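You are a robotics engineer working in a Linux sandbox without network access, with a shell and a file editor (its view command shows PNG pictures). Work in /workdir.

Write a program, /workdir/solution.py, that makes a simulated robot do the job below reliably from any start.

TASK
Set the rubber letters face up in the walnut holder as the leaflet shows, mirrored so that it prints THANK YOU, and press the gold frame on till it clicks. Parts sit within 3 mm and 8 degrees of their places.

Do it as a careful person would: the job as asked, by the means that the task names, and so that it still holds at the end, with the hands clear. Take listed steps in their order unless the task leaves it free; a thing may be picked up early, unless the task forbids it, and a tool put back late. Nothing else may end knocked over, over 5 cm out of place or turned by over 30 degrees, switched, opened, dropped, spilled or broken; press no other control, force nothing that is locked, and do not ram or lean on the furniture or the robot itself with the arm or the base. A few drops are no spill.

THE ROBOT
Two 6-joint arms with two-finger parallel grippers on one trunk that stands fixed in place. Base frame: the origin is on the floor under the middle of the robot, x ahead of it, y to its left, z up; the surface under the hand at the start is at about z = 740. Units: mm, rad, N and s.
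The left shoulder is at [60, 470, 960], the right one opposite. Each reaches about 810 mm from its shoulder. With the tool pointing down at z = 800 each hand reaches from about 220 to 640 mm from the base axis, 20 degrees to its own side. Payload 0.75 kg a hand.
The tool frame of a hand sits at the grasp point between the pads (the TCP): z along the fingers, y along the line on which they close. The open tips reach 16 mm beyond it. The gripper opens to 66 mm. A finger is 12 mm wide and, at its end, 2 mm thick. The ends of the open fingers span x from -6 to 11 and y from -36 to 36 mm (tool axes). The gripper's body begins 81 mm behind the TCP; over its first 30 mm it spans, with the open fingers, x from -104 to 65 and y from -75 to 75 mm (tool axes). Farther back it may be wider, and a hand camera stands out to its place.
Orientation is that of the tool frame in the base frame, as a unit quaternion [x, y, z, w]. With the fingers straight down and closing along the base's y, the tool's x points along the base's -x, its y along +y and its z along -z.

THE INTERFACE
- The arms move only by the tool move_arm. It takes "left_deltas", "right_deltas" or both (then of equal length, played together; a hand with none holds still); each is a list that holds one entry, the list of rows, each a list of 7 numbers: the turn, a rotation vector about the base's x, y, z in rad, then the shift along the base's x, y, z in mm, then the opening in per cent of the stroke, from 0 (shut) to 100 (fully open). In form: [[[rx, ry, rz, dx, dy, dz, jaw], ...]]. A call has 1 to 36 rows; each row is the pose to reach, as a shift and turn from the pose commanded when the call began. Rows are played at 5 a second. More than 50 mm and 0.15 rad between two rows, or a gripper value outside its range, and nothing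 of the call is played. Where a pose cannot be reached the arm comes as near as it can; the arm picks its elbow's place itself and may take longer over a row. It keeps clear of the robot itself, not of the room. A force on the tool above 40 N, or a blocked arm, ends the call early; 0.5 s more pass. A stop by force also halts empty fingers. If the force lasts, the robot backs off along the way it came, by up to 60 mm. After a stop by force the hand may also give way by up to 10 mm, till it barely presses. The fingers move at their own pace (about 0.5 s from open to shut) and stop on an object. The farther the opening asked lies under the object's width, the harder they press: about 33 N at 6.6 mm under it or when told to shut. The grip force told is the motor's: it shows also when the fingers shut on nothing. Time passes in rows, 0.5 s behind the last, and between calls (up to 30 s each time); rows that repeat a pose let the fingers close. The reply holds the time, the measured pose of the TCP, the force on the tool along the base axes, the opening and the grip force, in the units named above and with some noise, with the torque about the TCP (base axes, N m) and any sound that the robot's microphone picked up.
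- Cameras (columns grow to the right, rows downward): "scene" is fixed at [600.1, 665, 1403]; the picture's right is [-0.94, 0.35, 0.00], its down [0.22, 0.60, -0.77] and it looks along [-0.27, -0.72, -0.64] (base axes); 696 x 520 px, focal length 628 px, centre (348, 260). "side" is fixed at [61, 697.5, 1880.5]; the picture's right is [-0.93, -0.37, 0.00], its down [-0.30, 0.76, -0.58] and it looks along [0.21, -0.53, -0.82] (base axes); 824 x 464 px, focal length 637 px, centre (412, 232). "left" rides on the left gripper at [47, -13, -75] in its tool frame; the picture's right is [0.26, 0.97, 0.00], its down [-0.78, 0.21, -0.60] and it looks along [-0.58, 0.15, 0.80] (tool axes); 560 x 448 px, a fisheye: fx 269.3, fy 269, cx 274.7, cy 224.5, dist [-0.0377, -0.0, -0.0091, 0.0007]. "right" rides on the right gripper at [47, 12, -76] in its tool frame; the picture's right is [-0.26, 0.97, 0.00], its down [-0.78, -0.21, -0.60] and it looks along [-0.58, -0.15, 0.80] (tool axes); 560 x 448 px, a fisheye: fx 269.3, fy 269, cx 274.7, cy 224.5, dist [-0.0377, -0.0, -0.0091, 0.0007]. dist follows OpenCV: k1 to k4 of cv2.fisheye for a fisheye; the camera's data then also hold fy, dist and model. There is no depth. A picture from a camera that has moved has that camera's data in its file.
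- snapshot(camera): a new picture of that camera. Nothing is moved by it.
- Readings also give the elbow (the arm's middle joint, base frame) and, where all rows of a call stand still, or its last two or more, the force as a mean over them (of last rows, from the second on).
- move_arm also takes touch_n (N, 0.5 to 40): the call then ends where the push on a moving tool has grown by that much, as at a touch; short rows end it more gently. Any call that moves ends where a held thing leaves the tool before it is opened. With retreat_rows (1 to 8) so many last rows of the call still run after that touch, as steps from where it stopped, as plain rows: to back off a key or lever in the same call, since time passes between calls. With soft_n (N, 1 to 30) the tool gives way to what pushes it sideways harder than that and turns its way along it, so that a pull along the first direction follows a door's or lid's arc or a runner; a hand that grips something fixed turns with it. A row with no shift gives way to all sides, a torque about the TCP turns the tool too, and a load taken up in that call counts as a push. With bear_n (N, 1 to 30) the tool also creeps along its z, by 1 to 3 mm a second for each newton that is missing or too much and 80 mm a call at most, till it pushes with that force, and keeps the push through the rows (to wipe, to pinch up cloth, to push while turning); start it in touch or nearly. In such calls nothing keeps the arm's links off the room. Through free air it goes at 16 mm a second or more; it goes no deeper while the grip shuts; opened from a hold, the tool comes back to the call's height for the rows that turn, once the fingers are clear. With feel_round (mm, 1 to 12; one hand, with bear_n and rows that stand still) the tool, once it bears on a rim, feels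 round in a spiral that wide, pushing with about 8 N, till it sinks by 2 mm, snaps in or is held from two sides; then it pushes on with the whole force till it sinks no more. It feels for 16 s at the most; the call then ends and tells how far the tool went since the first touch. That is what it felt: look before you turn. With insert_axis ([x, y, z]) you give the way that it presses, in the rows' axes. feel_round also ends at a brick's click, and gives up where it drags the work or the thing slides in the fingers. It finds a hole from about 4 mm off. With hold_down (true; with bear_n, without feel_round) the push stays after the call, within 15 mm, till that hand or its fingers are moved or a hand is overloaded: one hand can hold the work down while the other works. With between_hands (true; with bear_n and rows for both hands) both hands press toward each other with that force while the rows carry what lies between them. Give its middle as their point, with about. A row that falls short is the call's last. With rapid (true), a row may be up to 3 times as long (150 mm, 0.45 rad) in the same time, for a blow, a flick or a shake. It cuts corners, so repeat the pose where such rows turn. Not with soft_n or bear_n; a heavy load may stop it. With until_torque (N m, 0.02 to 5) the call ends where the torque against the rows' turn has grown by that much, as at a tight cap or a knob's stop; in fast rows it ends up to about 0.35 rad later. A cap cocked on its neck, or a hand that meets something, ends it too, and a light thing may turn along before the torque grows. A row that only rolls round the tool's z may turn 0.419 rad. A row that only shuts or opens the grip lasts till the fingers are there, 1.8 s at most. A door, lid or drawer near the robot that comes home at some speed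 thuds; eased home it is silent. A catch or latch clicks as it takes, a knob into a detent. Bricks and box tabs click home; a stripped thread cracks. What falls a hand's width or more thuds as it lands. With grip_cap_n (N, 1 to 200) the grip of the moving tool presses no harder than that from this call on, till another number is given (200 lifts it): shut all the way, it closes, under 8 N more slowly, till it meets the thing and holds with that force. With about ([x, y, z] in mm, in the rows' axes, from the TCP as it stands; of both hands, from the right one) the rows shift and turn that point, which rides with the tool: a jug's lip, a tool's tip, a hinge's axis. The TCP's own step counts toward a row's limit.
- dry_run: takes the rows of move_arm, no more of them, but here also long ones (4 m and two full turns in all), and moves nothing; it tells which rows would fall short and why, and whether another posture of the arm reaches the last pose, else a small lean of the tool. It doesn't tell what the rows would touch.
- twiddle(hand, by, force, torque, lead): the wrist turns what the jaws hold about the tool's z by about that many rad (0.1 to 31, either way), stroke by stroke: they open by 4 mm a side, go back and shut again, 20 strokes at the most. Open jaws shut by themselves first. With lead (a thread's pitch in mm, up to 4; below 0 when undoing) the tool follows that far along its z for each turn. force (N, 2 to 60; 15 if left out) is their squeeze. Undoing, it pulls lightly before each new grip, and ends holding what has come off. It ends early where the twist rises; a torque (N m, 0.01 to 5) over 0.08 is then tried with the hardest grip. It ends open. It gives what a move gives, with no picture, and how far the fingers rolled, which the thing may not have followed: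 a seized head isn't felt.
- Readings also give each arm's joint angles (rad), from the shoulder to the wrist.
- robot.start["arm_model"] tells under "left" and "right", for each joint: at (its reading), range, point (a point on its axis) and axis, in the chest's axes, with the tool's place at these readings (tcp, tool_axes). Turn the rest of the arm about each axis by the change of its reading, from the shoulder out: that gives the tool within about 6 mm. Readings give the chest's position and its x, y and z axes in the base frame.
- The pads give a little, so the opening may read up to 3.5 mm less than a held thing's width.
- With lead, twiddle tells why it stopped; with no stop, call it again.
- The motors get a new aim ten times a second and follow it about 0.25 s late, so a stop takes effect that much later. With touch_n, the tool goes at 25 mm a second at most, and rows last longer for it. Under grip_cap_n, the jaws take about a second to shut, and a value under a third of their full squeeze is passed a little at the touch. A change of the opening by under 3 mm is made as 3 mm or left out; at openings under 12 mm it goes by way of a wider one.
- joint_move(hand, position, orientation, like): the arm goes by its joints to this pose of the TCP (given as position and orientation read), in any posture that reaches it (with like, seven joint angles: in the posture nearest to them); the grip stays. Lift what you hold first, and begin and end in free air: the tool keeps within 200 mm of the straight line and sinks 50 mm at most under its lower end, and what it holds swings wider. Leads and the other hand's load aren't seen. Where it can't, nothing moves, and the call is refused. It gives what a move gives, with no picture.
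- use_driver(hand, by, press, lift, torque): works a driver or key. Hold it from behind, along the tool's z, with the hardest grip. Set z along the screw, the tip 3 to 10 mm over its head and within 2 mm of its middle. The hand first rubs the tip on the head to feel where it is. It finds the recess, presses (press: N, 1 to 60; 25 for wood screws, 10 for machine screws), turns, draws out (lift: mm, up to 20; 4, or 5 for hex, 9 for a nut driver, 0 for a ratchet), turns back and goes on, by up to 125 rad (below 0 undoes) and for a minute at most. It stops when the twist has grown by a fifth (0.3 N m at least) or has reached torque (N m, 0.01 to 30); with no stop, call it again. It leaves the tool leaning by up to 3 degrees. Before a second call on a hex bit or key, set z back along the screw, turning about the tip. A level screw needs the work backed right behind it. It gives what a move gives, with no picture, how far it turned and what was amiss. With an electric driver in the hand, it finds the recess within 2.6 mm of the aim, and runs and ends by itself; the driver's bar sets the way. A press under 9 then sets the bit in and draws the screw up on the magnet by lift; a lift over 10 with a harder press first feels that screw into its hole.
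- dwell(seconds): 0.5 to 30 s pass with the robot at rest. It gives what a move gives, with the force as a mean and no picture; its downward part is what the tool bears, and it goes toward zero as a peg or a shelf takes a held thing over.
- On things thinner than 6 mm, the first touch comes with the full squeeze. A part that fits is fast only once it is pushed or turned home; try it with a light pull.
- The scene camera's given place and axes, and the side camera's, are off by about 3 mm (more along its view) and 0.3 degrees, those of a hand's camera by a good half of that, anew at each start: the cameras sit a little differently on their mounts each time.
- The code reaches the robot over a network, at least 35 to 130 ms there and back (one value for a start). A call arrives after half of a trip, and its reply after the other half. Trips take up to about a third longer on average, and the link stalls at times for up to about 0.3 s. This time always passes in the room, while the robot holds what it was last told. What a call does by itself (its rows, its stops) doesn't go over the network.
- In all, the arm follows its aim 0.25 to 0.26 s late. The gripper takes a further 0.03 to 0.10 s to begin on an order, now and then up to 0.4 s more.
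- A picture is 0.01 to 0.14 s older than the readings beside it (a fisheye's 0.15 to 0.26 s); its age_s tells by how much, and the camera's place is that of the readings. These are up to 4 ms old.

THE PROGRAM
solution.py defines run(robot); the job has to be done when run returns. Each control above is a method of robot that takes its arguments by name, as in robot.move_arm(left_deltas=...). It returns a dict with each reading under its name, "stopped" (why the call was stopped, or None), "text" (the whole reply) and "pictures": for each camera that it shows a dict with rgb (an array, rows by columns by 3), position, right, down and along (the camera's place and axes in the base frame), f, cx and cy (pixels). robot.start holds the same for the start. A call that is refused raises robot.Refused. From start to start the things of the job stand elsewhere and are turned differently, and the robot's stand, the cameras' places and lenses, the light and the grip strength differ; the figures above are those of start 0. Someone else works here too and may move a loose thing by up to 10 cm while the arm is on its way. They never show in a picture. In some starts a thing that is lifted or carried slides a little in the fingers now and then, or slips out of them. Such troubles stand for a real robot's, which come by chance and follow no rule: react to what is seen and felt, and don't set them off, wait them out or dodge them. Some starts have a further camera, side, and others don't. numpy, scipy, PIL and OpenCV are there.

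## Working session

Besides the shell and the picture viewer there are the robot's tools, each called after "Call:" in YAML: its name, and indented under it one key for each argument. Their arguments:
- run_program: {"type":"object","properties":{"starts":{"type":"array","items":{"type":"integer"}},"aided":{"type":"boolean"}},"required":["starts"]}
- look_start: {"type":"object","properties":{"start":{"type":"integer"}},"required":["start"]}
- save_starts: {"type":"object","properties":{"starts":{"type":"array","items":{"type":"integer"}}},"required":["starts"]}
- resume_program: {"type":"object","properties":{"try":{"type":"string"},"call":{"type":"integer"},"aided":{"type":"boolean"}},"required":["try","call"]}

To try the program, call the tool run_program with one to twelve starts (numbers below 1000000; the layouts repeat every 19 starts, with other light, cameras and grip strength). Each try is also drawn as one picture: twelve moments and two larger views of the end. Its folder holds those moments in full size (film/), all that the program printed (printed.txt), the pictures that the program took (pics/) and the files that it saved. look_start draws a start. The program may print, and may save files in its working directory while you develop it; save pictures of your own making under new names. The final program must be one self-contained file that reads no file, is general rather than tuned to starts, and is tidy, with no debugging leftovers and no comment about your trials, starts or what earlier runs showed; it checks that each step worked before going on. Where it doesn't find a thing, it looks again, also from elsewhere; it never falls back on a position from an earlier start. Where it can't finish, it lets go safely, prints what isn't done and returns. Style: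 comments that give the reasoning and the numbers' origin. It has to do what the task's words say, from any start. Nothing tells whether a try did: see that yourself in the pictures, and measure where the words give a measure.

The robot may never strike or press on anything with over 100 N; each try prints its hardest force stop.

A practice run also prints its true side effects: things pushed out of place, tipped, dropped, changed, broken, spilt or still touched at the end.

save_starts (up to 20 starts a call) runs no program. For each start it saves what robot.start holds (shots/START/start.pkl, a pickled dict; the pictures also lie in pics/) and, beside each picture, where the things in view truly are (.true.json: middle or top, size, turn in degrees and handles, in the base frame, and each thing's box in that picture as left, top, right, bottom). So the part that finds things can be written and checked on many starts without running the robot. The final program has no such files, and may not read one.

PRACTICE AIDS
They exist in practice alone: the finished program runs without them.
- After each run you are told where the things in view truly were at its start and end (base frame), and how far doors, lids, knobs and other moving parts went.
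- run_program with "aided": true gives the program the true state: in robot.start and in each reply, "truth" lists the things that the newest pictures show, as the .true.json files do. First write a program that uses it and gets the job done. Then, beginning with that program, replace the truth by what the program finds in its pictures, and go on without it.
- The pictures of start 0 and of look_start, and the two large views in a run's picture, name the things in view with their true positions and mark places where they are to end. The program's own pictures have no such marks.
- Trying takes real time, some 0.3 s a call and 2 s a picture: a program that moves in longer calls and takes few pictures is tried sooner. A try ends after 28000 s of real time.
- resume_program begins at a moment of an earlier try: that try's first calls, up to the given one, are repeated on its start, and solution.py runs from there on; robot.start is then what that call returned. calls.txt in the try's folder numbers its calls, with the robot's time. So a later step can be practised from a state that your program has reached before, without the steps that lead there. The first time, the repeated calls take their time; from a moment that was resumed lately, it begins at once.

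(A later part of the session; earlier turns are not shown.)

```bash
cd /workdir; sed -n '601,1180p' solution.py
```

```text
def joints_for(hand, T):
    """The elbow-up joint angles for a tool pose; too far off, the arm comes out straight."""
    centre = T[:3, 3] - T[:3, 2] * WRIST_TO_TCP - SHOULDER[hand]
    upper, offset = norm(UPPER_ARM), np.arctan2(UPPER_ARM[0], UPPER_ARM[2])
    bend = np.arccos(np.clip((centre @ centre - upper ** 2 - FOREARM ** 2)
                             / (2 * upper * FOREARM), -1, 1))
    waist = np.arctan2(centre[1], centre[0])
    shoulder = (np.arctan2(np.hypot(*centre[:2]), centre[2]) - offset
                - np.arctan2(FOREARM * np.sin(bend), upper + FOREARM * np.cos(bend)))
    M = (rz(waist) @ ry(shoulder + bend + offset)).T @ T[:3, :3]
    return np.array([waist, shoulder, bend + offset, np.arctan2(M[1, 2], M[0, 2]),
                     np.arccos(np.clip(M[2, 2], -1, 1)), np.arctan2(M[2, 1], -M[2, 0])])


def gap_to_bar(hand, q):
    points = apply(chain(hand, q)[0], GUARDED)
    return np.maximum(points[:, 0] - 200, points[:, 2] - 860).min()


def jacobian(points, axes, pivot):
    return np.r_[np.cross(axes, pivot - points).T, axes.T]


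def gravity(hand, q):
    """Torque of the arm's weight on each joint in N m, from rough masses of the links."""
    tool, points, axes = chain(hand, q)
    torque = np.zeros(6)
    for kg, middle, joints in ((0.8, (points[1] + points[2]) / 2, 2),
                               (0.7, (points[2] + points[3]) / 2, 3),
                               (1.0, points[3] + 80 * tool[:3, 2], 6)):
        torque[:joints] -= kg * 9.81e-3 * jacobian(points, axes, middle)[2, :joints]
    return torque


# ---------------------------------------------------------------- the arms

# What stands between the readings and the true hand, with its likely size: an offset
# in each joint (the tool is 2 to 6 degrees off), sag per N m in four of them, a shift
# of the base against the board, and what the fingers leave unknown of the camera's seat.
ERROR_MEAN = np.r_[np.zeros(6), np.array([-0.15, -0.05, 0, 0]) * DEG, np.zeros(9)]
ERROR_SIZE = np.r_[np.array([1.5, 0.8, 1, 3.5, 2.2, 3.5, 0.1, 0.2, 0.3, 0.1]) * DEG,
                   5, 5, 2, 1, 1, 1, np.full(3, 0.2 * DEG)]
UNMODELLED = spread(0.6, 0.15)      # the scatter of pictures about that model
YIELD = np.array([0, 2.9, 2.2, 5, 1.6, 0]) / 1000      # of each joint, in rad per N m


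def lag(hand, q):
    """How far the joints rest beyond their aims, when going up and when going down:
    they droop under their load and trail by their friction. From the readings, in mrad."""
    load = gravity(hand, q)
    droop = np.array([0, 2.7, -1.8, 0, 0.3, 0]) + 1000 * YIELD * load
    friction = np.array([2.3, 8 + 1.73 * load[1], 6.7, 2, 3.5, 3.2])
    return (droop - friction) / 1000, (droop + friction) / 1000


class Trouble(Exception):
    """A step did not go as planned; the job looks again and goes on from there."""


def snapshot(robot, camera):
    return robot.snapshot(camera=camera)["pictures"][camera]


class Arm:
    """One arm. It learns from its camera where its hand truly is, and aims its
    joints beyond their goals by their friction, so that they come to rest on them."""

    def __init__(self, robot, hand, base):
        self.robot, self.hand = robot, hand
        self.begin_learning(base)
        self.aim = None
        self.jaw = STROKE
        self.clicks = 0                 # how many this arm's moves have caused
        self.read(robot.start)
        self.raised = self.q
        if self.width < STROKE - 2:
            self.set_jaw(STROKE)
        self.mount = self.find_mount(snapshot(robot, hand))

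    # ------------------------------------------------------------ where the hand is

    def begin_learning(self, base):
        """Starts from the bare readings, with the robot's base at this pose."""
        self.base = base
        self.errors, self.error_cov = ERROR_MEAN.copy(), np.diag(ERROR_SIZE ** 2)
        self.sightings = []
        self.rest = np.zeros(6)         # the step that the last picture added to the model

    def read(self, reply):
        """Takes in a reply. The joint angles come rounded, so the pose refines them."""
        hand = self.hand
        self.reply, self.width = reply, reply[hand + "_width"]
        self.clicks += bool(re.search("heard.*(snap|click)", reply["text"]))
        told = pose(Rotation.from_quat(reply[hand + "_orientation"]).as_matrix(),
                    reply[hand + "_position"])
        q = np.delete(reply[hand + "_joint angles"], 2) * SENSE[hand]
        T, points, axes = chain(hand, q)
        weight = np.r_[14, 14, 14, 1400, 1400, 1400]       # one over each reading's noise
        A = jacobian(points, axes, T[:3, 3]) * weight[:, None]
        miss = step_between(T, told, T[:3, 3]) * weight
        self.q = q + np.linalg.solve(A.T @ A + 1000 ** 2 * np.eye(6), A.T @ miss)

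    def find_mount(self, picture):
        """The camera's pose in the tool frame, set right by the fingers that it sees."""
        given = inv(chain(self.hand, self.q)[0]) @ camera_pose(picture)
        view, outline, cov = View(picture, given), finger_outline(self.width), spread(1.6, 0.2)
        fits = [fit_outline(view, lambda T, eye: outline, np.eye(4), view.eye, cov, (5, 3, 2))
                for _ in range(3)]
        return inv(max(fits, key=lambda fit: fit.share).T) @ given

    def model(self, q):
        """The tool's pose at the readings q, and its derivative by the errors."""
        errors, load = self.errors, gravity(self.hand, q)
        T, points, axes = chain(self.hand, q + errors[:6] + np.r_[0, errors[6:10], 0] * load)
        J = jacobian(points, axes, T[:3, 3])
        J = np.c_[J, J[:, 1:5] * load[1:5], np.eye(6, 3), np.kron(np.eye(2), T[:3, :3])]
        T = self.base @ shifted(T, errors[10:13]) @ pose(rot(errors[16:]), errors[13:16])
        return T, np.kron(np.eye(2), self.base[:3, :3]) @ J

    @property
    def tool(self):
        T = self.model(self.q)[0]
        return moved(T, self.rest, T[:3, 3])

    def joints(self, tool):
        """The readings at which the tool truly has this pose."""
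        errors = self.errors
        T = moved(tool, -self.rest, tool[:3, 3])
        T = inv(self.base) @ T @ inv(pose(rot(errors[16:]), errors[13:16]))
        q = joints_for(self.hand, shifted(T, -errors[10:13])) - errors[:6]
        return q - np.r_[0, errors[6:10], 0] * gravity(self.hand, q)

    def reaches(self, tool, spare=0.):
        q = self.joints(tool)
        in_range = ((q > LOWEST + spare) & (q < HIGHEST - spare)).all()
        return in_range and gap_to_bar(self.hand, q) > 0

    def doubt(self):
        """Covariance of the tool's pose, about the TCP."""
        J = self.model(self.q)[1]
        return J @ self.error_cov @ J.T + 2 * UNMODELLED

    def learn(self, tool, info):
        """Adds a sighting of the tool's true pose and fits the errors to all of them
        anew, robustly, so that a picture that was misread does no lasting harm."""
        self.sightings.append((self.q, tool, np.linalg.solve(np.eye(6) + info @ UNMODELLED, info)))
        for turn in range(4 if len(self.sightings) < 8 else 2):
            H = np.diag(ERROR_SIZE ** -2)
            pull = H @ (ERROR_MEAN - self.errors)
            for q, seen, weight in self.sightings:
                T, J = self.model(q)
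                miss = step_between(T, seen, T[:3, 3])
                if len(self.sightings) >= 8 or turn > 1:
                    weight = weight / (1 + miss @ weight @ miss / 12)
                H, pull = H + J.T @ weight @ J, pull + J.T @ weight @ miss
            self.error_cov = np.linalg.inv(H)
            self.errors = self.errors + self.error_cov @ pull
        self.correct(tool)

    def correct(self, tool):
        """Takes this as the tool's true pose, for the moves up to the next picture."""
        T = self.model(self.q)[0]
        self.rest = step_between(T, tool, T[:3, 3])

    def view(self):
        """A picture from the hand's camera, placed by the model, with the fingers masked."""
        view = View(snapshot(self.robot, self.hand), self.tool @ self.mount)
        mask_fingers(view, self.tool, self.width)
        return view

    # ------------------------------------------------------------ moving

    def rebase(self):
        """Rows count from the last command, which is unknown at the start and after a
        stop. A joint move to where the hand already is makes it known."""
        aim = self.q - lag(self.hand, self.q)[1]
        T = chain(self.hand, aim)[0]
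        try:
            self.read(self.robot.joint_move(
                hand=self.hand, position=T[:3, 3].tolist(),
                orientation=Rotation.from_matrix(T[:3, :3]).as_quat().tolist(),
                like=list(self.reply[self.hand + "_joint angles"])))
            self.aim = aim
        except self.robot.Refused:
            self.aim = self.q           # a stop leaves the command at the measured pose

    def send(self, aims, **options):
        """Plays the joints' aims as rows, 36 to a call unless it would turn by over pi."""
        while aims:
            start, rows = chain(self.hand, self.aim)[0], []
            for aim in aims[:36]:
                step = step_between(start, chain(self.hand, aim)[0], start[:3, 3])
                rows.append([*step[3:].tolist(), *step[:3].tolist(), 100 * self.jaw / STROKE])
                if norm(step[3:]) > 2.8:
                    break
            self.read(self.robot.move_arm(**{self.hand + "_deltas": [rows]}, **options))
            self.aim, aims = aim, aims[len(rows):]
            if self.reply["stopped"] or "short" in self.reply["text"]:
                self.aim = None
                raise Trouble(f"the {self.hand} arm was stopped "
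                              f"({self.reply['stopped'] or 'a row fell short'})")

    def play(self, goals, hold=1):
        """Leads the readings through the goals, a row each, and holds the last for so
        many rows. A joint that is not to move keeps its aim."""
        if self.aim is None:
            self.rebase()
        aims, last, way = [self.aim], self.q, np.zeros(6, int)
        for goal in goals:
            going = np.abs(goal - last) > 4e-4
            way = np.where(going, np.sign(goal - last), way)
            last = np.where(going, goal, last)
            aim = np.where(going, goal - np.where(way > 0, *lag(self.hand, goal)), aims[-1])
            step = step_between(*(chain(self.hand, q)[0] for q in (aims[-1], aim)),
                                chain(self.hand, aim)[0][:3, 3])
            rows = int(max(norm(step[:3]) / 45, norm(step[3:]) / 0.14)) + 1   # a row's limits
            aims += list(np.linspace(aims[-1], aim, rows + 1)[1:])
        self.send(aims[1:] + aims[-1:] * hold)

    def travel(self, corners, pace=28.):
        """Moves by straight lines in the joints, at most `pace` mm a row, easing in and
        out. A turn counts by the way of the hand's farthest part, 230 mm off."""
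        length = [0.]
        for a, b in zip(corners, corners[1:]):
            T, points, axes = chain(self.hand, (a + b) / 2)
            step = jacobian(points, axes, T[:3, 3]) @ (b - a)
            length.append(length[-1] + max(norm(step[:3]), 230 * norm(step[3:]), 1e-3))
        rows = int(1.25 * length[-1] / pace) + 1
        speed = np.minimum(np.minimum(np.arange(rows), np.arange(rows)[::-1]) + 1, 3)
        along = np.cumsum(speed) / speed.sum() * length[-1]
        self.play(np.array([np.interp(along, length, q) for q in corners.T]).T)

    def line(self, tool, pace=15.):
        """Moves the tool along a straight line."""
        start = self.tool
        step = step_between(start, tool, start[:3, 3])
        parts = int(max(norm(step[:3]) / 15, norm(step[3:]) / 0.1)) + 1
        tools = [moved(start, step * (k + 1) / parts, start[:3, 3]) for k in range(parts)]
        self.travel(np.array([self.q] + [self.joints(T) for T in tools]), pace)

    def wrist_turn(self, point, shift, yaw=0.):
        """The turn of the wrist alone that shifts a point of the tool sideways. The wrist
        has the least friction, and 1 mm costs it only 0.3 degrees of lean."""
        T, points, axes = chain(self.hand, self.q + self.errors[:6])
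        J = jacobian(points, axes, apply(T, point))[:, 3:]
        wanted = np.r_[self.base[:3, :3].T @ [*shift[:2], 0], 0, 0, yaw]
        weight = np.array([1, 1, 0.1, 10, 10, 100])     # height and lean count little
        turn = np.linalg.lstsq(J * weight[:, None], wanted * weight, rcond=None)[0]
        return np.r_[0, 0, 0, turn]

    def trim(self, point, tool, length=0.):
        """By the wrist, brings a point of the tool over its place at this tool pose to
        0.25 mm, and as well the end of a load of this length. Such small turns fall
        about 0.25 mm short."""
        for _ in range(3):
            miss = step_between(self.tool, tool, apply(self.tool, point))
            if max(norm(miss[:2]), abs(miss[5]) * length) < 0.25:
                break
            shift = miss[:2] + 0.25 * unit(miss[:2])
            self.play([self.q + self.wrist_turn(point, shift, miss[5] * bool(length))], hold=0)

    def push(self, point, newtons):
        """Bears down with a point of the tool that touches, then eases off. Each joint is
        aimed past its place by what it yields to that force, so the point stays put."""
        T, points, axes = chain(self.hand, self.q)
        torque = -newtons * jacobian(points, axes, apply(T, point))[2] / 1000
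        shares = [*np.linspace(0, 1, 7)[1:], 1, 1, 1, 1, 0.5, 0]
        self.send([self.aim + share * YIELD * torque for share in shares])

    def set_jaw(self, width):
        """Opens or shuts the fingers and waits until they are at rest."""
        if self.aim is None:
            self.rebase()
        self.jaw = width
        for _ in range(4):
            before = self.width
            self.send([self.aim] * 2)
            if abs(self.width - width) < 1.5 or abs(self.width - before) < 0.4:
                break


# ---------------------------------------------------------------- board and holder

BOARD_BOX = box([*-BOARD, 0], [*BOARD, BOARD_TOP])
HOLDER_BOX = box([*-HOLDER, BOARD_TOP], [*HOLDER, HOLDER_TOP])


def pocket_place(slot):
    """The middle of a pocket's mouth; slot 0 is at the robot's right."""
    return np.array([0, (slot - 4) * PITCH, HOLDER_TOP])


def rim(middle, half, kind, sense, gap, weight=1.):
    """A level rectangle's outline; sense is 1 where the feature is higher outside."""
    signs = np.array([[1, 1, 0], [-1, 1, 0], [-1, -1, 0], [1, -1, 0], [1, 1, 0]])
    corners = middle + signs * np.r_[half, 0]
    return np.concatenate([edge(a, b, sense * unit(a + b - 2 * middle), kind, gap, weight)
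                           for a, b in zip(corners, corners[1:])])


@functools.lru_cache(None)
def pocket_rim(slot):
    """An empty pocket is darker than the walnut round it."""
    return rim(pocket_place(slot), POCKET, BRIGHT, 1, 4, 0.7)


def ground_outline(eye, seated=(), blockers=()):
    """Board, holder and the letters in it as seen from the eye. Shadows blur foot edges."""
    outline = np.concatenate([
        box_outline([*-HOLDER, BOARD_TOP], [*HOLDER, HOLDER_TOP], eye, BRIGHT, 1, 4, 0.3, 0.5),
        box_outline([*-BOARD, 0], [*BOARD, BOARD_TOP], eye, WARM, -1, 8, 0.3),
        *(seated_outline(slot, eye) if slot in seated else pocket_rim(slot) for slot in range(9))])
    blockers = [(HOLDER_BOX[0], HOLDER_BOX[1] - 0.1), *blockers]
    return outline[~hidden(outline[:, POINT], eye, blockers)]


def find_board(picture):
    """The board's pose in the base frame; None if the picture does not show it."""
    view = View(picture, camera_pose(picture))
    tops = np.r_[rim(HOLDER_TOP * UP, HOLDER, BRIGHT, 1, 14, 2.),
                 rim(BOARD_TOP * UP, BOARD, WARM, -1, 24)]
    places = grid(np.arange(280, 580, 7.), np.arange(-240, 240, 7.), [TABLE_Z])
    fits = []
    for T in sweep([view], tops, places, np.arange(-24, 25, 3) * DEG, 3):
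        fits.append(fit_outline(view, lambda T, eye: ground_outline(apply(inv(T), eye)),
                                T, T[:3, 3], np.diag([6, 6, 3, 0.006, 0.006, 0.03]) ** 2))
    fit = max(fits, key=lambda f: f.share * f.seen)
    if fit.share < 0.4:
        return None
    yaw = np.arctan2(fit.T[1, 0], fit.T[0, 0])
    return pose(rz(yaw), [*fit.T[:2, 3], TABLE_Z])


def place_view(arm, view, seated, blockers):
    """Puts a hand's view right by the board and holder in it; tells if that worked."""
    def outline_at(T, eye):
        return ground_outline(apply(inv(T), eye), seated, blockers)

    start, pivot, cov = np.eye(4), arm.tool[:3, 3], arm.doubt()
    lost = np.trace(cov[:3, :3]) > 3 ** 2
    fit = refine([view], outline_at, start, start, pivot, cov)
    for attempt in range(6):
        if fit.share > 0.6 and (attempt > 2 or not lost):
            break
        # The board lies loose, so it may have been nudged since the last picture.
        other = fit_outline(view, outline_at, start, pivot, cov + attempt * spread(1.2, 0.25))
        fit = max(fit, other, key=lambda f: f.share * f.seen)
    if fit.share < 0.37 or fit.seen < 15:
        return False
    view.T = inv(fit.T) @ view.T
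    arm.learn(view.T @ inv(arm.mount), fit.info)
    return True


def place_by_letters(arm, view, blockers):
    """The holder has a millimetre or two of play between its cleats. While the frame
    hides it, only the letters in the frame's window tell where it stands."""
    glyphs = np.concatenate([seated_glyph(slot, view.eye) for slot in range(9)])
    glyphs = glyphs[~hidden(glyphs[:, POINT], view.eye, blockers)]
    fit = fit_outline(view, lambda T, eye: glyphs, np.eye(4), arm.tool[:3, 3],
                      spread(1.2, [0.15, 0.15, 0.4]), (5, 3, 2))
    if fit.share > 0.5:
        view.T = inv(fit.T) @ view.T
        arm.correct(view.T @ inv(arm.mount))


# ---------------------------------------------------------------- leaflet and frame

SHEET_POSE = pose(ry(SHEET_LEAN), [0, 0, 6])    # its lower edge stands 6 mm above the table


def leaflet_outline():
    corners = apply(SHEET_POSE, [[0, -SHEET[0], 0], [0, SHEET[0], 0], [0, *SHEET],
                                 [0, -SHEET[0], SHEET[1]], [0, -SHEET[0], 0]])
    middle = corners[:4].mean(0)
    return np.concatenate([edge(a, b, unit(2 * middle - a - b), BRIGHT, 12)
                           for a, b in zip(corners, corners[1:])])


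def find_leaflet(views):
    """The pose of the leaflet's lower edge; None if it does not show. The search begins
    15 mm behind the board, whose own edge looks much the same."""
    outline = leaflet_outline()
    places = grid(np.arange(BOARD[0] + 15, 320, 7.), np.arange(-260, 260, 10.), [0.])
    cov = np.diag([8, 12, 2, 0.006, 0.006, 0.04]) ** 2
    fits = [refine(views, lambda T, eye: outline, T, T, T[:3, 3], cov, (8, 6, 4, 3, 2))
            for T in sweep(views, outline, places, np.arange(-21, 22, 3) * DEG, 4)]
    fit = max(fits, key=lambda f: f.share * f.seen)
    return fit.T if fit.share > 0.38 else None


def frame_boxes(T, grow=0.):
    """The frame's two rails and its two ends, each as a plate and a skirt."""
    (x, y), (u, v), top = FRAME + grow, WINDOW - grow, FRAME_HEIGHT + grow
    parts = (([u, -y, top - 3], [x, y, top]), ([x - 3, -y, -grow], [x, y, top]),
             ([-x, v, top - 3], [x, y, top]), ([-x, y - 3, -grow], [x, y, top]))
    return [box(low, high, side) for side in (T, T @ pose(rz(np.pi))) for low, high in parts]


def frame_outline(T, eye, blockers=()):
    """The frame's own origin lies under its middle, level with the skirt's lower edge."""
    outline = np.r_[
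        box_outline([*-FRAME, 0], [*FRAME, FRAME_HEIGHT], apply(inv(T), eye), ANY, 1, 4, 0.4, 0.7),
        rim(FRAME_HEIGHT * UP, WINDOW, ANY, 1, 4)]
    return outline[~hidden(apply(T, outline[:, POINT]), eye, blockers)]


def gold_on_holder(views, blockers):
    """Whether gold covers the holder's long edges. Twice green over red and blue is 0.65
    in gold and about 0 in walnut; glare bleaches gold, so a quarter of it has to do."""
    points = grid([-18, 18], np.arange(-100, 101, 10.), [HOLDER_TOP + 4])
    gold = seen = 0
    for view in views:
        shown = points[view.sees(points) & ~hidden(points, view.eye, blockers)]
        if len(shown):
            gold += (sample(view.log, view.project(shown)) @ [-1, 2, -1] > 0.3).sum()
            seen += len(shown)
    return gold > seen / 4


def ground_at(points, grounds):
    """The height of the table, or of the highest of the boxes, under each point."""
    height = np.zeros(points.shape[:-1])
    for T, half in grounds:
        over = (np.abs((points[..., :2] - T[:2, 3]) @ T[:2, :2]) < half[:2]).all(-1)
        height = np.where(over, np.maximum(height, T[2, 3] + half[2]), height)
    return height


def lowered(points, places, grounds):
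    """The places, each raised until none of the points about it is under the ground."""
    height = (ground_at(places[:, None] + points, grounds) - points[:, 2]).max(1)
    return np.c_[places[:, :2], height]


# The frame lies nearly along the holder, unless it fell: then it may lie at any turn, and
# lean on the holder with an end, or with a rail if it is still about alongside.
FRAME_LYING = [rz(yaw * DEG) for yaw in range(-30, 31, 3)]
FRAME_FALLEN = ([rz(yaw * DEG) @ rx(pitch * DEG) @ ry(roll * DEG) for yaw in range(-90, 90, 5)
                 for pitch, roll in [(0, 0), *grid([-12, 12], [-15, 0, 15])]]
                + [rz(yaw * DEG) @ ry(roll * DEG) for yaw in range(-15, 16, 5)
                   for roll in (-45, -30, -15, 15, 30, 45)])


def find_frame(views, turns, grounds, cov):
    """The best fit of the frame, resting on the grounds with about one of these turns."""
    tops = np.r_[rim(FRAME_HEIGHT * UP, FRAME, GOLD, -1, 20),
                 rim(FRAME_HEIGHT * UP, WINDOW, GOLD, 1, 20)]
    skirt = rim(np.zeros(3), FRAME, GOLD, 1, 20)[:, POINT]
    places, guesses = grid(np.arange(-150, 180, 5.), np.arange(-200, 201, 10.), [0]), []
    for R in turns:
        origins = lowered(skirt @ R.T, places, grounds)
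        score = sum(agreement(view, tops, R, origins, 3) for view in views)
        guesses.append((score.max(), pose(R, origins[score.argmax()])))
    guesses.sort(key=lambda guess: -guess[0])
    fits = [refine(views, frame_outline, T, T, T[:3, 3], cov, (8, 6, 6, 4, 3, 2))
            for _, T in guesses[:4 + len(turns) // 12]]
    return max(fits, key=lambda f: f.share * f.seen ** 0.5)


# ---------------------------------------------------------------- the letter blocks

# A block's frame lies under its foot, with z toward the rubber and y to the letter's top.
FOOT = np.array([[-9., -12, 0], [9, 12, 16]])
HEAD = np.array([[-8.9, -8.95, 16], [8.9, 8.95, 26.5]])
BLOCK_TOP = 28.                     # the letter stands 1.5 mm proud of the head
MIDDLE = np.array([0., 0, 14])
CORNERS = np.array([[x, y, z] for part in (FOOT, HEAD + [[0, 0, 0], [0, 0, 1.5]])
                    for x in part[:, 0] for y in part[:, 1] for z in part[:, 2]])
HALF_TURN = pose(rz(np.pi))


def arc(a, b, start, end, y=0.):
    t = np.linspace(start, end, 1 + abs(end - start) // 15) * DEG
    return np.c_[a * np.cos(t), y + b * np.sin(t)].tolist()


def mirrored(half):
    return half + [[-x, y] for x, y in half[::-1]]


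# The faces in the leaflet's order from right to left, traced from close pictures:
# polygons that run anticlockwise round the black.
GLYPHS = {
    "T": [mirrored([[1.5, -6.3], [1.5, 3.95], [5.45, 3.95], [5.45, 6.3]])],
    "H": [mirrored([[2.5, -0.8], [2.5, -6.3], [5.45, -6.3], [5.45, 6.3], [2.5, 6.3],
                    [2.5, 1.6]])],
    "A": [mirrored([[2.25, -3.1], [3.3, -6.3], [6.2, -6.3], [1.5, 6.3]]),
          [[0, 2.6], [1.3, -0.8], [-1.3, -0.8]]],
    "N": [[[-5.4, -6.3], [-2.3, -6.3], [2.75, 1.7], [2.75, -6.3], [5.4, -6.3], [5.4, 6.3],
           [2.3, 6.3], [-2.75, -1.7], [-2.75, 6.3], [-5.4, 6.3]]],
    "K": [[[5.35, -6.3], [5.35, 6.3], [2.5, 6.3], [2.5, 1.3], [-2.7, 6.3], [-6, 6.3],
           [-0.8, 0.8], [-6.4, -6.3], [-3.1, -6.3], [1.1, -1], [2.5, -2.2], [2.5, -6.3]]],
    "leaf": [[[-3.1, 6.3], [-5.1, 2.8], [-4.9, 1.4], [-6.6, -0.2], [-4.8, -2.8], [-4.5, -4.1],
              [-0.8, -4.9], [-0.4, -7.7], [0.6, -7.7], [0.6, -4.2], [1.5, -3.5], [4.6, -2.7],
              [6.4, 1.7], [4.7, 2.3], [4.6, 3.8], [3, 5.5], [0.7, 4.5], [-0.5, 5.6]]],
    "Y": [mirrored([[1.5, -6.3], [1.5, -0.9], [5.8, 6.3], [2.7, 6.3], [0.1, 1.7]])],
    "O": [arc(6.5, 6.5, 0, 345), arc(3.45, 4.1, 345, 0)],
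    "U": [arc(5.55, 5.2, 180, 360, -1.2) + [[5.55, 6.3], [2.75, 6.3]]
          + arc(2.75, 2.75, 360, 180, -1.2) + [[-2.75, 6.3], [-5.55, 6.3]]],
}
LETTERS = list(GLYPHS)
EITHER_WAY = ("N", "O")             # the same after a half turn


@functools.lru_cache(None)
def glyph_edges(letter):
    rows = []
    for polygon in GLYPHS[letter]:
        corners = np.c_[polygon, np.full(len(polygon), BLOCK_TOP)]
        for a, b in zip(corners, np.roll(corners, -1, 0)):
            if norm(b - a) > 1.2:
                out = np.cross(unit(b - a), UP)         # the tracing took in 0.12 mm of blur
                rows.append(edge(a - 0.12 * out, b - 0.12 * out, out, BRIGHT, 1.5, 0.7, 0.5))
    return np.concatenate(rows)


def body_edges():
    """Samples on all edges of a block, with the normals of the two faces that meet there."""
    profile = np.array([[12, 0], [12, 16], [8.95, 16], [8.95, 26.5]])
    profile = np.r_[profile, profile[::-1] * [-1, 1]]
    ring = [np.c_[np.full(8, x), profile] for x in (-8.95, 8.95)]
    after = np.roll(ring[0], -1, 0)
    faces = np.cross(unit(after - ring[0]), [1, 0, 0])
    rows = []
    for k in range(8):
        parts = [(ring[0][k], ring[1][k], faces[k - 1])]
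        parts += [(r[k], r[(k + 1) % 8], np.array([x, 0, 0])) for r, x in zip(ring, (-1, 1))]
        for a, b, face in parts:
            e = edge(a, b, face + faces[k], ANY, 2.5, trim=0.8)
            rows.append(np.c_[e, np.tile(np.r_[face, faces[k]], (len(e), 1))])
    return np.concatenate(rows)


BODY_EDGES = body_edges()


def block_boxes(T=None, grow=0.):
    return [box(FOOT[0] - grow, FOOT[1] + grow, T), box(HEAD[0] - grow, HEAD[1] + grow, T)]


def glyph_outline(letter, eye):
    """The raised letter shows its base on the eye's side and its top on the other."""
    glyph = glyph_edges(letter).copy()
    glyph[glyph[:, SIDE] @ eye > 0, 2] = HEAD[1, 2]
    return glyph


def block_outline(T, eye, letter=None, blockers=()):
    """What the eye sees of a block with pose T. Creases count less than the silhouette."""
    own = apply(inv(T), eye)
    to_eye = own - BODY_EDGES[:, POINT]
    facing = sum((to_eye * BODY_EDGES[:, k:k + 3]).sum(1) > 0 for k in (11, 14))
    outline = BODY_EDGES[facing > 0, :11]
    outline[:, WEIGHT] = np.where(facing[facing > 0] == 1, 1, 0.3)
    outline = outline[~hidden(outline[:, POINT], own, block_boxes(grow=-0.15))]
    if letter and unit(own - BLOCK_TOP * UP)[2] > 0.35:
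        outline = np.r_[outline, glyph_outline(letter, own)]
    return outline[~hidden(apply(T, outline[:, POINT]), eye, blockers)]


def seat(slot):
    """A block's pose in its pocket: the letter's top points away from the robot."""
    return pose(rz(-np.pi / 2), pocket_place(slot) - POCKET_DEPTH * UP)


def seated_outline(slot, eye):
    """A block in its pocket. It has play there, so it counts less than a pocket's rim."""
    T = seat(slot)
    outline = carried(block_outline(T, eye, LETTERS[slot])[::2], T)
    outline[:, WEIGHT] *= 0.35
    return outline


def seated_glyph(slot, eye):
    T = seat(slot)
    return carried(glyph_outline(LETTERS[slot], apply(inv(T), eye)), T)


def seated_boxes(slots, grow=0.):
```

```bash
cd /workdir; sed -n '1181,1740p' solution.py
```

```text
    return [part for slot in slots for part in block_boxes(seat(slot), grow)]


# ---------------------------------------------------------------- finding blocks

# The blocks lie within 50 mm of the board and may be moved by 100 mm more, but toward
# the robot and on the left the table ends sooner.
REGION = np.array([[-208, -BOARD[1] - 150], [BOARD[0] + 150, 320]])


def sharpness(view, points):
    """Pixels per mm at the points."""
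    return view.lens.f[0] / norm(points - view.eye)


def pale_spots(views, grounds, blockers):
    """Places 11 mm above the ground that have a block's colour from all sides, while
    their surroundings have not, with that contrast; the clearest first."""
    xs, ys = (np.arange(low - 24, high + 25, 3.) for low, high in REGION.T)
    points = grid(xs, ys, [0.])
    points[:, 2] = ground_at(points, grounds) + 11
    total, weight = np.zeros((2, len(points)))
    for view in views:
        seen = view.sees(points) & ~hidden(points, view.eye, blockers)
        trust = seen * np.minimum(sharpness(view, points), 1.5) ** 2
        total += trust * np.log(0.15 + 0.85 * sample(blur(view.pale, 1.5), view.project(points)))
        weight += trust
    pale = np.float32(np.exp((total - 0.5) / (weight + 0.25))).reshape(len(xs), len(ys))
    pale = blur(pale, 1.5)
    # Against the palest pair of opposite neighbours 22 mm off, a long edge shows none.
    pairs = [(np.roll(pale, way, (0, 1)) + np.roll(pale, np.negative(way), (0, 1))) / 2
             for way in ((7, 0), (7, 3), (5, 5), (3, 7), (0, 7), (-3, 7), (-5, 5), (-7, 3))]
    contrast = (pale - np.max(pairs, 0)).ravel()
    contrast[(points[:, :2] < REGION[0]).any(1) | (points[:, :2] > REGION[1]).any(1)] = 0
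    spots = []
    while contrast.max() > 0.12 and len(spots) < 16:
        spots.append((points[contrast.argmax()], contrast.max()))
        contrast[norm(points[:, :2] - spots[-1][0][:2]) < 19] = 0
    return spots


def best_views(views, point, blockers):
    """The three sharpest of the views that show the whole of a block at this point."""
    round_it = point + grid([-9, 9], [-9, 9], [-4, 12])
    views = [view for view in views if view.sees(round_it).all()
             and not hidden(round_it[1::2], view.eye, blockers).any()]
    return sorted(views, key=lambda view: -sharpness(view, point))[:3]


@functools.lru_cache(None)
def glyph_picture(letter):
    """The middle 17 mm of a face at 2 pixels per mm, x down and y across."""
    fine = np.full((136, 136), 255, np.uint8)
    cv2.fillPoly(fine, [np.int32(np.round((np.array(polygon)[:, ::-1] + 8.5) * 128 - 8))
                        for polygon in GLYPHS[letter]], 0, shift=4)
    return blur(np.float32(cv2.resize(fine, (34, 34), interpolation=cv2.INTER_AREA)), 1.3)


def read_face(views, T, yaws, slack):
    """Which letter lies on top of a block near pose T, within `slack` mm and turned by
    one of the yaws: the correlation with the pictures, the letter and its pose."""
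    steps = np.arange(-8.25 - slack, 8.3 + slack, 0.5)
    face = grid(steps, steps, [BLOCK_TOP - 0.5]).reshape(len(steps), len(steps), 3)
    top = apply(T, BLOCK_TOP * UP)
    trust = np.array([(sharpness(view, top) * unit(view.eye - top) @ T[:3, 2]) ** 2
                      for view in views])
    best = (0., None, T)
    for yaw in yaws:
        turned = T @ pose(rz(yaw))
        patches = [sample(view.rgb, view.project(apply(turned, face))).mean(-1) for view in views]
        for letter in LETTERS:
            match = sum(w * cv2.matchTemplate(patch, glyph_picture(letter), cv2.TM_CCOEFF_NORMED)
                        for w, patch in zip(trust / trust.sum(), patches))
            if match.max() > best[0]:
                shift = np.array(np.unravel_index(match.argmax(), match.shape)) / 2 - slack
                best = (match.max(), letter, turned @ pose(p=[*shift, 0]))
    return best


def fit_block(views, T, letter, blockers, cov, reaches=(4, 3, 2, 2)):
    return refine(views, lambda T, eye: block_outline(T, eye, letter, blockers),
                  T, T, apply(T, MIDDLE), cov, reaches)


def right_way_up(views, T, letter):
    """An H differs from its half turn only by its bar, 0.4 mm above its stems' middle."""
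    if letter != "H":
        return T
    ys, height = np.arange(-8, 8.1, 0.25), 0
    for view in views:
        for sign, xs in ((1, [-1, 0, 1]), (-1, [-4.5, -4, -3.5, 3.5, 4, 4.5])):
            strip = apply(T, grid(xs, ys, [BLOCK_TOP - 0.7])).reshape(len(xs), -1, 3)
            grey = sample(view.rgb, view.project(strip)).mean((0, 2))
            dark = ramp(grey - grey.min(), 0.7 * np.ptp(grey) + 1e-6, 0.3 * np.ptp(grey))
            height += sign * (dark @ ys) / dark.sum()
    return T if height > 0 else T @ HALF_TURN


def levels(point, grounds):
    """The heights on which a block near this point may rest, a pocket's floor included."""
    heights = set(ground_at(point + grid([-8, 8], [-8, 8], [0]), grounds))
    return heights | {HOLDER_TOP - POCKET_DEPTH} if HOLDER_TOP in heights else heights


class Block:
    """A loose block: its pose, and its letter or None while that has not been read."""

    def __init__(self, T, letter):
        self.T, self.letter = T, letter
        self.upright = T[2, 2] > 0.98
        self.inspected = False      # from close by

    @property
    def middle(self):
        return apply(self.T, MIDDLE)


def find_upright(views, point, grounds, blockers):
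    """The block that stands face up near the point, if one does. The right letter
    correlates by about 0.9, anything else by 0.7 at the most."""
    match, letter, T = max((read_face(views, pose(p=[*point[:2], z]), np.arange(36) * 10 * DEG, 7)
                            for z in levels(point, grounds)), key=lambda found: found[0])
    if match < 0.8:
        return None
    turns = range(0, 180, 15) if letter == "O" else (0,)    # only its foot tells an O's turn
    fit = max((fit_block(views, T @ pose(rz(turn * DEG)), letter, blockers,
                         spread([2, 2, 1], [1, 1, 6])) for turn in turns), key=lambda f: f.share)
    return Block(right_way_up(views, fit.T, letter), letter) if fit.share > 0.5 else None


# How a block can rest on the level: on its foot, its letter, a flat side, a stepped
# side, and that side's two edges (16 degrees on). Against something else, it leans anyhow.
RESTING = [np.eye(3), rx(np.pi), ry(np.pi / 2), rx(np.pi / 2), rx(106.2 * DEG)]
LEANING = [turn(a * DEG) for turn in (rx, ry) for a in (25, 60, 125, 155)] + [
    rx(a * DEG) @ rz(b * DEG) for a in (30, 70, 110, 150) for b in (45, 135)]


def set_down(R, places, grounds):
    """The origins of a block, turned by R, that rests with its middle over each place."""
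    return lowered((BODY_EDGES[::2, POINT] - MIDDLE) @ R.T, places, grounds) - R @ MIDDLE


def silhouette_score(views, T, places, blockers, blur_mm):
    """How well a block's silhouette meets the border of the pale, for each origin."""
    total = weight = 0
    for view in views:
        outline = block_outline(T, view.eye, None, blockers)
        outline = outline[outline[:, WEIGHT] == 1]
        outline[:, KIND] = PALE
        sigma = float(np.ceil(blur_mm * sharpness(view, T[:3, 3])))
        if len(outline):
            total += agreement(view, outline, T[:3, :3], places, sigma)
            weight += len(outline) * min(sharpness(view, T[:3, 3]), 1)
    return total / (weight + 10) + np.zeros(len(places))


def face_darkness(views, T):
    """How much darker the darkest third of the letter's face is than its brightest,
    in the view that faces it best; None if none does."""
    top = apply(T, BLOCK_TOP * UP)
    view = max(views, key=lambda view: unit(view.eye - top) @ T[:3, 2])
    if unit(view.eye - top) @ T[:3, 2] < 0.3:
        return None
    face = apply(T, grid(np.arange(-6.5, 7), np.arange(-6.5, 7), [BLOCK_TOP - 0.5]))
    return np.ptp(np.percentile(sample(view.log, view.project(face)).mean(-1), (15, 85)))


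def judge(views, T, blockers):
    """How well a block with this pose explains the views: 0.9 or more if it is right,
    under 0.6 on bare ground. Each view may be a millimetre off, so the outline settles
    in each by itself."""
    score = 0
    for view in views:
        fit = fit_block([view], T, None, blockers, spread(0.8, 0.7), (4, 2, 2))
        score += fit.share + silhouette_score([view], fit.T, fit.T[None, :3, 3], blockers, 0.5)[0]
    darkness = face_darkness(views, T)      # a letter makes about 1.2, a bare face 0.1
    return score / len(views) + (0 if darkness is None else 0.3 * ramp(darkness, 0.3, 0.8) - 0.15)


def toppled(point, blockers):
    """The poses of a block that has toppled in a free pocket near the point. Across the
    holder it leans on the rim by 37 degrees, along it on its neighbour by 27."""
    leans = [(ry(way * 37 * DEG), [2 * way, 0, 6]) for way in (1, -1)]
    leans += [(rx(way * 27 * DEG), [0, -2 * way, 10]) for way in (1, -1)]
    free = [place for place in map(pocket_place, range(9))
            if norm(place - point) < 28 and distances(place[None] + 8 * UP, blockers)[0] > 0]
    return [pose(R, place + middle - R @ MIDDLE) for place in free for lean, middle in leans
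            for R in (lean @ rz(np.pi / 2), lean @ rz(-np.pi / 2))]


def guess_poses(views, point, tilts, grounds, blockers):
    """For each of these tilts and each yaw, the likeliest pose near the point; best first."""
    places, guesses = point + grid(np.arange(-14, 15, 3.5), np.arange(-14, 15, 3.5), [0]), []
    for R in (rz(yaw * DEG) @ tilt for tilt in tilts for yaw in range(0, 360, 15)):
        origins = set_down(R, places, grounds)
        score = silhouette_score(views, pose(R, np.median(origins, 0)), origins, blockers, 1.4)
        guesses.append((score.max(), pose(R, origins[score.argmax()])))
    return [T for _, T in sorted(guesses, key=lambda guess: -guess[0])]


def find_lying(views, point, grounds, blockers, hints):
    """The block that lies anyhow near the point, and how well it fits. The hints are
    poses to try too. As long as a block shows but no pose is right, the search widens."""
    level, loose = spread([2, 2, 0.7], [1.5, 1.5, 8]), spread(2, 12)
    searches = [(hints + toppled(point, blockers), spread(2, 5), 0.),
                (guess_poses(views, point, RESTING, grounds, blockers), level, 0.08),
                (guess_poses(views, point, LEANING, grounds, blockers), loose, 0.)]
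    if HOLDER_TOP in levels(point, grounds):        # it may have sunk into a pocket
        floors = [BOARD_BOX, box([*-HOLDER, 0], [*HOLDER, HOLDER_TOP - POCKET_DEPTH])]
        searches.append((guess_poses(views, point, RESTING + LEANING, floors, blockers), loose, 0.))
    found = []
    for first in range(0, 60, 10):
        for guesses, cov, bonus in searches:
            for T in guesses[first:first + 10]:
                T = fit_block(views, T, None, blockers, cov, (6, 4, 3, 2, 2)).T
                found.append((judge(views, T, blockers) + bonus, T))
        score, T = max(found, key=lambda pair: pair[0])
        if not 0.6 < score < 1:
            break
    facing = [view for view in views if unit(view.eye - T[:3, 3]) @ T[:3, 2] > 0.55]
    if facing:
        match, letter, read = read_face(facing, T, (0, np.pi), 2)
        if match > 0.8:
            T = fit_block(views, T @ pose(inv(T)[:3, :3] @ read[:3, :3]), letter, blockers,
                          spread(1.5, 3)).T
            return Block(right_way_up(facing, T, letter), letter if T[2, 2] > 0.5 else None), score
    return Block(T, None), score


# ---------------------------------------------------------------- what is where

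# The table, the cleats round the holder, and room for the heap of cloth at the right.
FIXTURES = [box([-400, -900, -50], [600, 900, 0]), BOARD_BOX, HOLDER_BOX,
            box([-31, -122, BOARD_TOP], [31, 122, 18]),
            box([-130, -600, 0], [170, -350, 40]), box([-110, -600, 0], [150, -395, 90])]
FRAME_SEAT = pose(p=[0, 0, 33])     # its 3 mm plate lies on the blocks' shoulders
ELBOW_ROOM = 55.                    # two half blocks, 30 mm, and an open finger between them


def in_place(T, letter):
    """Whether a block is in its pocket, with a margin to the task's 3 mm and 8 degrees.
    Heights are hard to see, but one that has not dropped in stands 12 mm too high."""
    home = seat(LETTERS.index(letter))
    if letter in EITHER_WAY and T[:3, 0] @ home[:3, 0] < 0:
        T = T @ HALF_TURN
    miss = step_between(home, T, apply(home, MIDDLE))
    return norm(miss[:2]) < 2.5 and miss[2] < 5 and norm(miss[3:]) < 5 * DEG


def frame_height(T):
    """How far the frame's highest corner is above its seat; infinite if it is not over it."""
    corners = apply(T, grid([-FRAME[0], FRAME[0]], [-FRAME[1], FRAME[1]], [0]))
    over = (np.abs(np.abs(corners[:, :2]) - FRAME) < 3).all() and T[2, 2] > 0
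    return corners[:, 2].max() - FRAME_SEAT[2, 3] if over else np.inf


class Scene:
    """The things on the table, as last seen."""

    def __init__(self):
        self.leaflet = None
        self.frame = None
        self.seated = set()
        self.blocks = []
        self.doubtful = []          # pale spots that no block has explained
        self.missed = []            # places at which a block was not got hold of

    def sheet(self):
        """The leaflet and the plate that it stands on; until it has been seen, a wall as
        near as it could stand."""
        if self.leaflet is None:
            return [box([0, -500, 0], [20, 500, SHEET[1]], shifted(SHEET_POSE, [140, 0, 0]))]
        return [box([0, -SHEET[0], -6], [20, *SHEET], self.leaflet @ SHEET_POSE),
                box([0, -SHEET[0], 0], [190, SHEET[0], 6], self.leaflet)]

    def frame_box(self):
        return [] if self.frame is None else [box([*-FRAME, 0], [*FRAME, FRAME_HEIGHT], self.frame)]

    def grounds(self):
        return [BOARD_BOX, HOLDER_BOX] + self.frame_box()

    def things(self, without=None, grow=0.):
        """Boxes of all that stands on board and table, but for one block or the frame."""
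        boxes = self.sheet()
        if self.frame is not None and self.frame is not without:
            boxes += frame_boxes(self.frame, grow)
        boxes += seated_boxes(self.seated, -0.1)    # so that they do not hide their own edges
        for block in self.blocks:
            if block is not without:
                boxes += block_boxes(block.T, grow)
        return boxes

    def blockers(self, without=None):
        return [HOLDER_BOX] + self.things(without, 1.)

    def solids(self, without=None):
        return FIXTURES + self.things(without)

    def block(self, letter):
        return next((block for block in self.blocks if block.letter == letter), None)

    def misses(self, block):
        return sum(norm(place - block.middle) < 15 for place in self.missed)

    def missing(self):
        """The letters still to be set, in the leaflet's order."""
        return [letter for slot, letter in enumerate(LETTERS) if slot not in self.seated]

    @property
    def due(self):
        """The only letter that may go in now: the leaflet has them set from right to left."""
        return next(iter(self.missing()), None)

    def loose(self):
        return [block for block in self.blocks if block.letter in (*self.missing(), None)]

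    def waiting(self):
        """The blocks to work on: any that is in the way on the holder, and then the letter
        that is due or, till that is found, those not yet read. Of these, the one that was
        handled last comes first, unless it is hard to take."""
        wanted = self.due if self.block(self.due) else None
        return sorted((block for block in self.loose()[::-1]
                       if block.middle[2] > HOLDER_TOP or block.letter == wanted),
                      key=lambda block: (block.middle[2] < HOLDER_TOP, self.misses(block)))

    def crowding(self):
        """The other blocks that may be in the fingers' way to those; the nearest first."""
        def gap(block):
            return min((norm(block.middle - other.middle) for other in waiting), default=np.inf)

        waiting = self.waiting()
        return sorted((block for block in self.loose()
                       if block not in waiting and gap(block) < ELBOW_ROOM), key=gap)

    def is_seated(self, views, slot):
        """Whether the right letter sits in this pocket, the right way round and home;
        None if no view shows the pocket."""
        T, letter = seat(slot), LETTERS[slot]
        top = apply(T, BLOCK_TOP * UP)
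        views = sorted((view for view in views if view.sees(top + grid([-8, 8], [-8, 8], [0])).all()
                        and unit(view.eye - top)[2] > 0.5), key=lambda v: -sharpness(v, top))[:2]
        others = [HOLDER_BOX] + seated_boxes(self.seated - {slot})

        def shows_it(view):
            match, read, face = read_face([view], T, np.arange(4) * np.pi / 2, 2.5)
            turned = letter not in EITHER_WAY + ("H",) and face[:3, 0] @ T[:3, 0] < 0.5
            fit = fit_block([view], T, letter, others, spread([1, 1, 3], 3))
            return (match > 0.75 and read == letter and not turned
                    and fit.share > 0.4 and in_place(fit.T, letter))

        return any(map(shows_it, views)) if views else None

    def check_seats(self, views):
        """Notes which letters are in; of a pocket that no view shows, nothing changes."""
        if self.frame is not None and norm(self.frame[:2, 3]) < FRAME[0]:
            return                  # the frame covers them
        for slot in range(9):
            verdict = self.is_seated(views, slot)
            if verdict is not None:
                (self.seated.add if verdict else self.seated.discard)(slot)

    def add(self, block):
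        """Enters a block; another one with its letter or at its place was an older sight."""
        self.blocks = [other for other in self.blocks if norm(other.middle - block.middle) > 15
                       and (other.letter is None or other.letter != block.letter)]
        if block.letter and in_place(block.T, block.letter):
            self.seated.add(LETTERS.index(block.letter))
        else:
            self.blocks.append(block)

    def examine(self, views, point, hints=()):
        """Enters the block that the views show near the point, if there is one."""
        grounds, blockers = self.grounds(), self.blockers()
        views = best_views(views, point, blockers)
        if not views:
            return None
        block = find_upright(views, point, grounds, blockers)
        if block is None:
            block, score = find_lying(views, point, grounds, blockers, list(hints))
            block = (find_upright(views, block.middle, grounds, blockers)
                     or (block if score > 0.72 else None))
        if block:
            self.add(block)
        return block

    def rebuild(self, views):
        """Finds everything anew in a set of views."""
        self.blocks, self.doubtful = [], []
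        middle = sorted(views, key=lambda view: norm(view.eye[:2] - [85, 0]))[:4]
        if self.leaflet is None:
            self.leaflet = find_leaflet(views)
        self.frame = self.locate_frame(middle)
        self.check_seats(views)
        grounds, blockers = self.grounds(), self.blockers()
        for point, _ in pale_spots(views, grounds, blockers):
            near = best_views(views, point, blockers)
            if near and self.is_open(point):
                block = find_upright(near, point, grounds, blockers)
                if block and self.block(block.letter) is None:
                    self.add(block)
        # The rest, with the upright blocks out of the picture.
        spots = pale_spots(views, grounds, self.blockers())
        for point in [point for point, _ in spots if self.is_open(point)][:8]:
            if len(self.blocks) + len(self.seated) < 9 and self.is_open(point):
                if self.examine(views, point) is None:
                    self.doubtful.append(point)

    def is_open(self, point):
        """Whether there is room at the point for a block that is not yet known."""
        return distances(point[None], self.things())[0] > 7

    def locate_frame(self, views):
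        """The frame's pose: on the holder, where it was, or else anywhere on the board.
        On the holder, 0.55 or more of its outline is found; the bare holder can fit as well."""
        letters = seated_boxes(self.seated, 0.5)

        def settle(T):
            return refine(views, lambda T, eye: frame_outline(T, eye, letters),
                          T, T, T[:3, 3], spread(3, 2), (6, 4, 3, 2))

        fit = Fit(FRAME_SEAT, np.zeros((6, 6)), 0., 0.)
        if gold_on_holder(views, letters):
            fit = max((settle(shifted(FRAME_SEAT, UP * z)) for z in (0, 6, 12)),
                      key=lambda f: f.share)
        if fit.share > 0.5 and frame_height(fit.T) < 6:
            return fit.T
        if self.frame is not None:
            fit = max(fit, settle(self.frame), key=lambda f: f.share)
        stamp = box([*-HOLDER, 0], [*HOLDER, HOLDER_TOP + 4])
        for turns, grounds, cov in ((FRAME_LYING, [BOARD_BOX], spread([4, 6, 1], [0.4, 0.4, 2.5])),
                                    (FRAME_FALLEN, [BOARD_BOX, stamp], spread(6, 8))):
            if fit.share < 0.6:
                fit = max(fit, find_frame(views, turns, grounds, cov), key=lambda f: f.share)
        return fit.T if fit.share > 0.5 and fit.seen > 60 else None


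# ---------------------------------------------------------------- planning

DOWN = np.diag([-1., 1, -1])        # the tool pointing straight down
TIPS = np.array([[-1, 0, 15.7], [10, 0, 15.7]])
HOVER = 28.                         # the hand looks from this far above a grip
MOST_TILT = 56 * DEG                # beyond it, the gripper's body meets the table


class Grip:
    """A way to hold a thing: the tool's pose in the thing's frame, and the width held.
    The fingers close along `across`, tilted about it from the thing's own downward,
    and their tips pass the point by `depth`."""

    def __init__(self, across, side, tilt, point, width, depth=3.7, room=14):
        down = np.array([1, 0, 0]) if across[2] else -UP
        z, y = rot(np.multiply(across, tilt)) @ down, np.multiply(across, side)
        R = np.c_[np.cross(y, z), y, z]
        self.tool = pose(R, point - R @ [PAD[0], 0, TIPS[0, 2] - depth])
        self.tilt, self.width = abs(tilt), width
        self.opening = min(width + room, STROKE)


def top_grip(across, side, tilt, point, width):
    """A grip whose lowest fingertip, not its pads' middle, is as high as the point."""
    grip = Grip(across, side, tilt, np.array(point, float), width)
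    grip.tool[2, 3] += point[2] - apply(grip.tool, TIPS)[:, 2].min()
    return grip


# Only the head, across the holder, can be held while a block goes into its pocket. The
# tips stay 3.5 mm above the foot's shoulders, or the board, as the arm may land 3 mm low.
LEANS = [(side, tilt * DEG) for side in (1, -1) for tilt in range(-48, 49, 8)]
HEAD_GRIPS = [top_grip([0, 1, 0], *lean, [0, 0, FOOT[1, 2] + 3.5], 18.) for lean in LEANS]
BLOCK_GRIPS = HEAD_GRIPS + [
    Grip(across, side, tilt * DEG, height * UP, width)
    for across, height, width in (([1, 0, 0], 14, 18.), ([0, 1, 0], 9, 24.))
    for side in (1, -1) for tilt in range(-180, 180, 9)]
# For a block that lies against something: by its ends too, shallower, and less open.
TIGHT_GRIPS = [
    Grip(across, side, tilt * DEG, height * UP, width, depth, 9)
    for across, height, width in (([1, 0, 0], 6, 18.), ([1, 0, 0], 14, 18.), ([1, 0, 0], 22, 18.),
                                  ([0, 1, 0], 7, 24.), ([0, 1, 0], 26, 18.), ([0, 0, 1], 14, 28.))
    for side in (1, -1) for tilt in range(-180, 180, 15) for depth in (2, -3)]

# The frame is held across its skirt, and pressed by a fingertip on each of its rails.
FRAME_GRIPS = [top_grip([1, 0, 0], *lean, [0, y, 3.5], 2 * FRAME[0])
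               for lean in LEANS for y in range(-60, 61, 15)]
# With both fingertips in its window it can be dragged, where no finger gets round it.
DRAG_GRIPS = [top_grip([0, 1, 0], *lean, [0, y, 6], STROKE) for lean in LEANS for y in (-25, 0, 25)]
PRESS_OPENING = FRAME[0] + WINDOW[0] - 3
PRESS_POSES = [FRAME_SEAT @ top_grip([1, 0, 0], *lean, FRAME_HEIGHT * UP, 0).tool
               for lean in LEANS]


def back_way(tool):
    """The way up that is square to the fingers' closing line."""
    return unit(UP - tool[2, 1] * tool[:3, 1])


def effort(arm, tool, opening, solids, squeeze=0.):
    """How awkward a tool pose is for the arm; infinite if it cannot come down onto it."""
    tilt = np.arccos(np.clip(-tool[2, 2], -1, 1))
    above = shifted(tool, back_way(tool) * HOVER)
    if tilt > MOST_TILT or not (arm.reaches(tool, 0.05) and arm.reaches(above, 0.03)):
        return np.inf
    gap = clearance(tool, opening, solids) + squeeze
    if gap < 0 or clearance(above, opening, solids) + squeeze < 0:
        return np.inf
    q = arm.joints(tool)
    return ((tilt / 0.7) ** 2 + ramp(gap, 3, 0) + ramp(q[2], 0.9, 0.5) + ramp(q[4], 0.7, 0.3)
            + ramp(abs(q[5]), 2.5, 3) + ramp(abs(q[3]), 1, 1.5)
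            + 2 * ramp(gap_to_bar(arm.hand, q), 15, 0))


class Hop:
    """One pick and place: the arm, its grip, and the pose that the thing is to get."""

    def __init__(self, cost, arm, grip, target, final):
        self.cost, self.arm, self.grip, self.target, self.final = cost, arm, grip, target, final


def cheapest(hops):
    hop = min(hops, key=lambda hop: hop.cost, default=None)
    return hop if hop and hop.cost < np.inf else None


class Planner:
    """Finds the next hop for a block. Chance has a say in the costs, the more the
    oftener it was not got hold of, so that a hop that failed is not simply repeated."""

    def __init__(self, scene, arms, block, grips=(), squeeze=0.):
        self.scene, self.arms, self.block, self.squeeze = scene, arms, block, squeeze
        self.solids = scene.solids(block)
        self.chance = 0.2 + scene.misses(block)
        self.holds = sorted(self.ways_to_hold(block.T, grips), key=lambda hold: hold[0])

    def effort(self, arm, T, grip):
        return effort(arm, T @ grip.tool, grip.opening, self.solids, self.squeeze)

    def ways_to_hold(self, T, grips):
        ways = [(self.effort(arm, T, grip) + self.chance * RNG.random(), arm, grip)
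                for arm in self.arms for grip in grips]
        return [way for way in ways if way[0] < np.inf]

    def seatings(self):
        """The ways in which the block can be held in its pocket; they count double."""
        T = seat(LETTERS.index(self.block.letter))
        return [Hop(2 * cost, arm, grip, target, True)
                for target in ([T, T @ HALF_TURN] if self.block.letter in EITHER_WAY else [T])
                for cost, arm, grip in self.ways_to_hold(target, HEAD_GRIPS)]

    def direct(self, T):
        return cheapest(Hop(hop.cost + self.effort(hop.arm, T, hop.grip), hop.arm, hop.grip,
                            hop.target, True) for hop in self.seatings)

    def free_spots(self, count=6):
        """Free places on the board, best where both arms reach: midway between them.
        None crowds a block that is waiting."""
        middle = self.arms[0].base[1, 3]
        spots = grid([-92., -72, -56], np.arange(-240., 241, 20), [BOARD_TOP])
        for other in self.scene.waiting():
            if other is not self.block:
                spots = spots[norm(spots - other.middle) > ELBOW_ROOM + 10]
```

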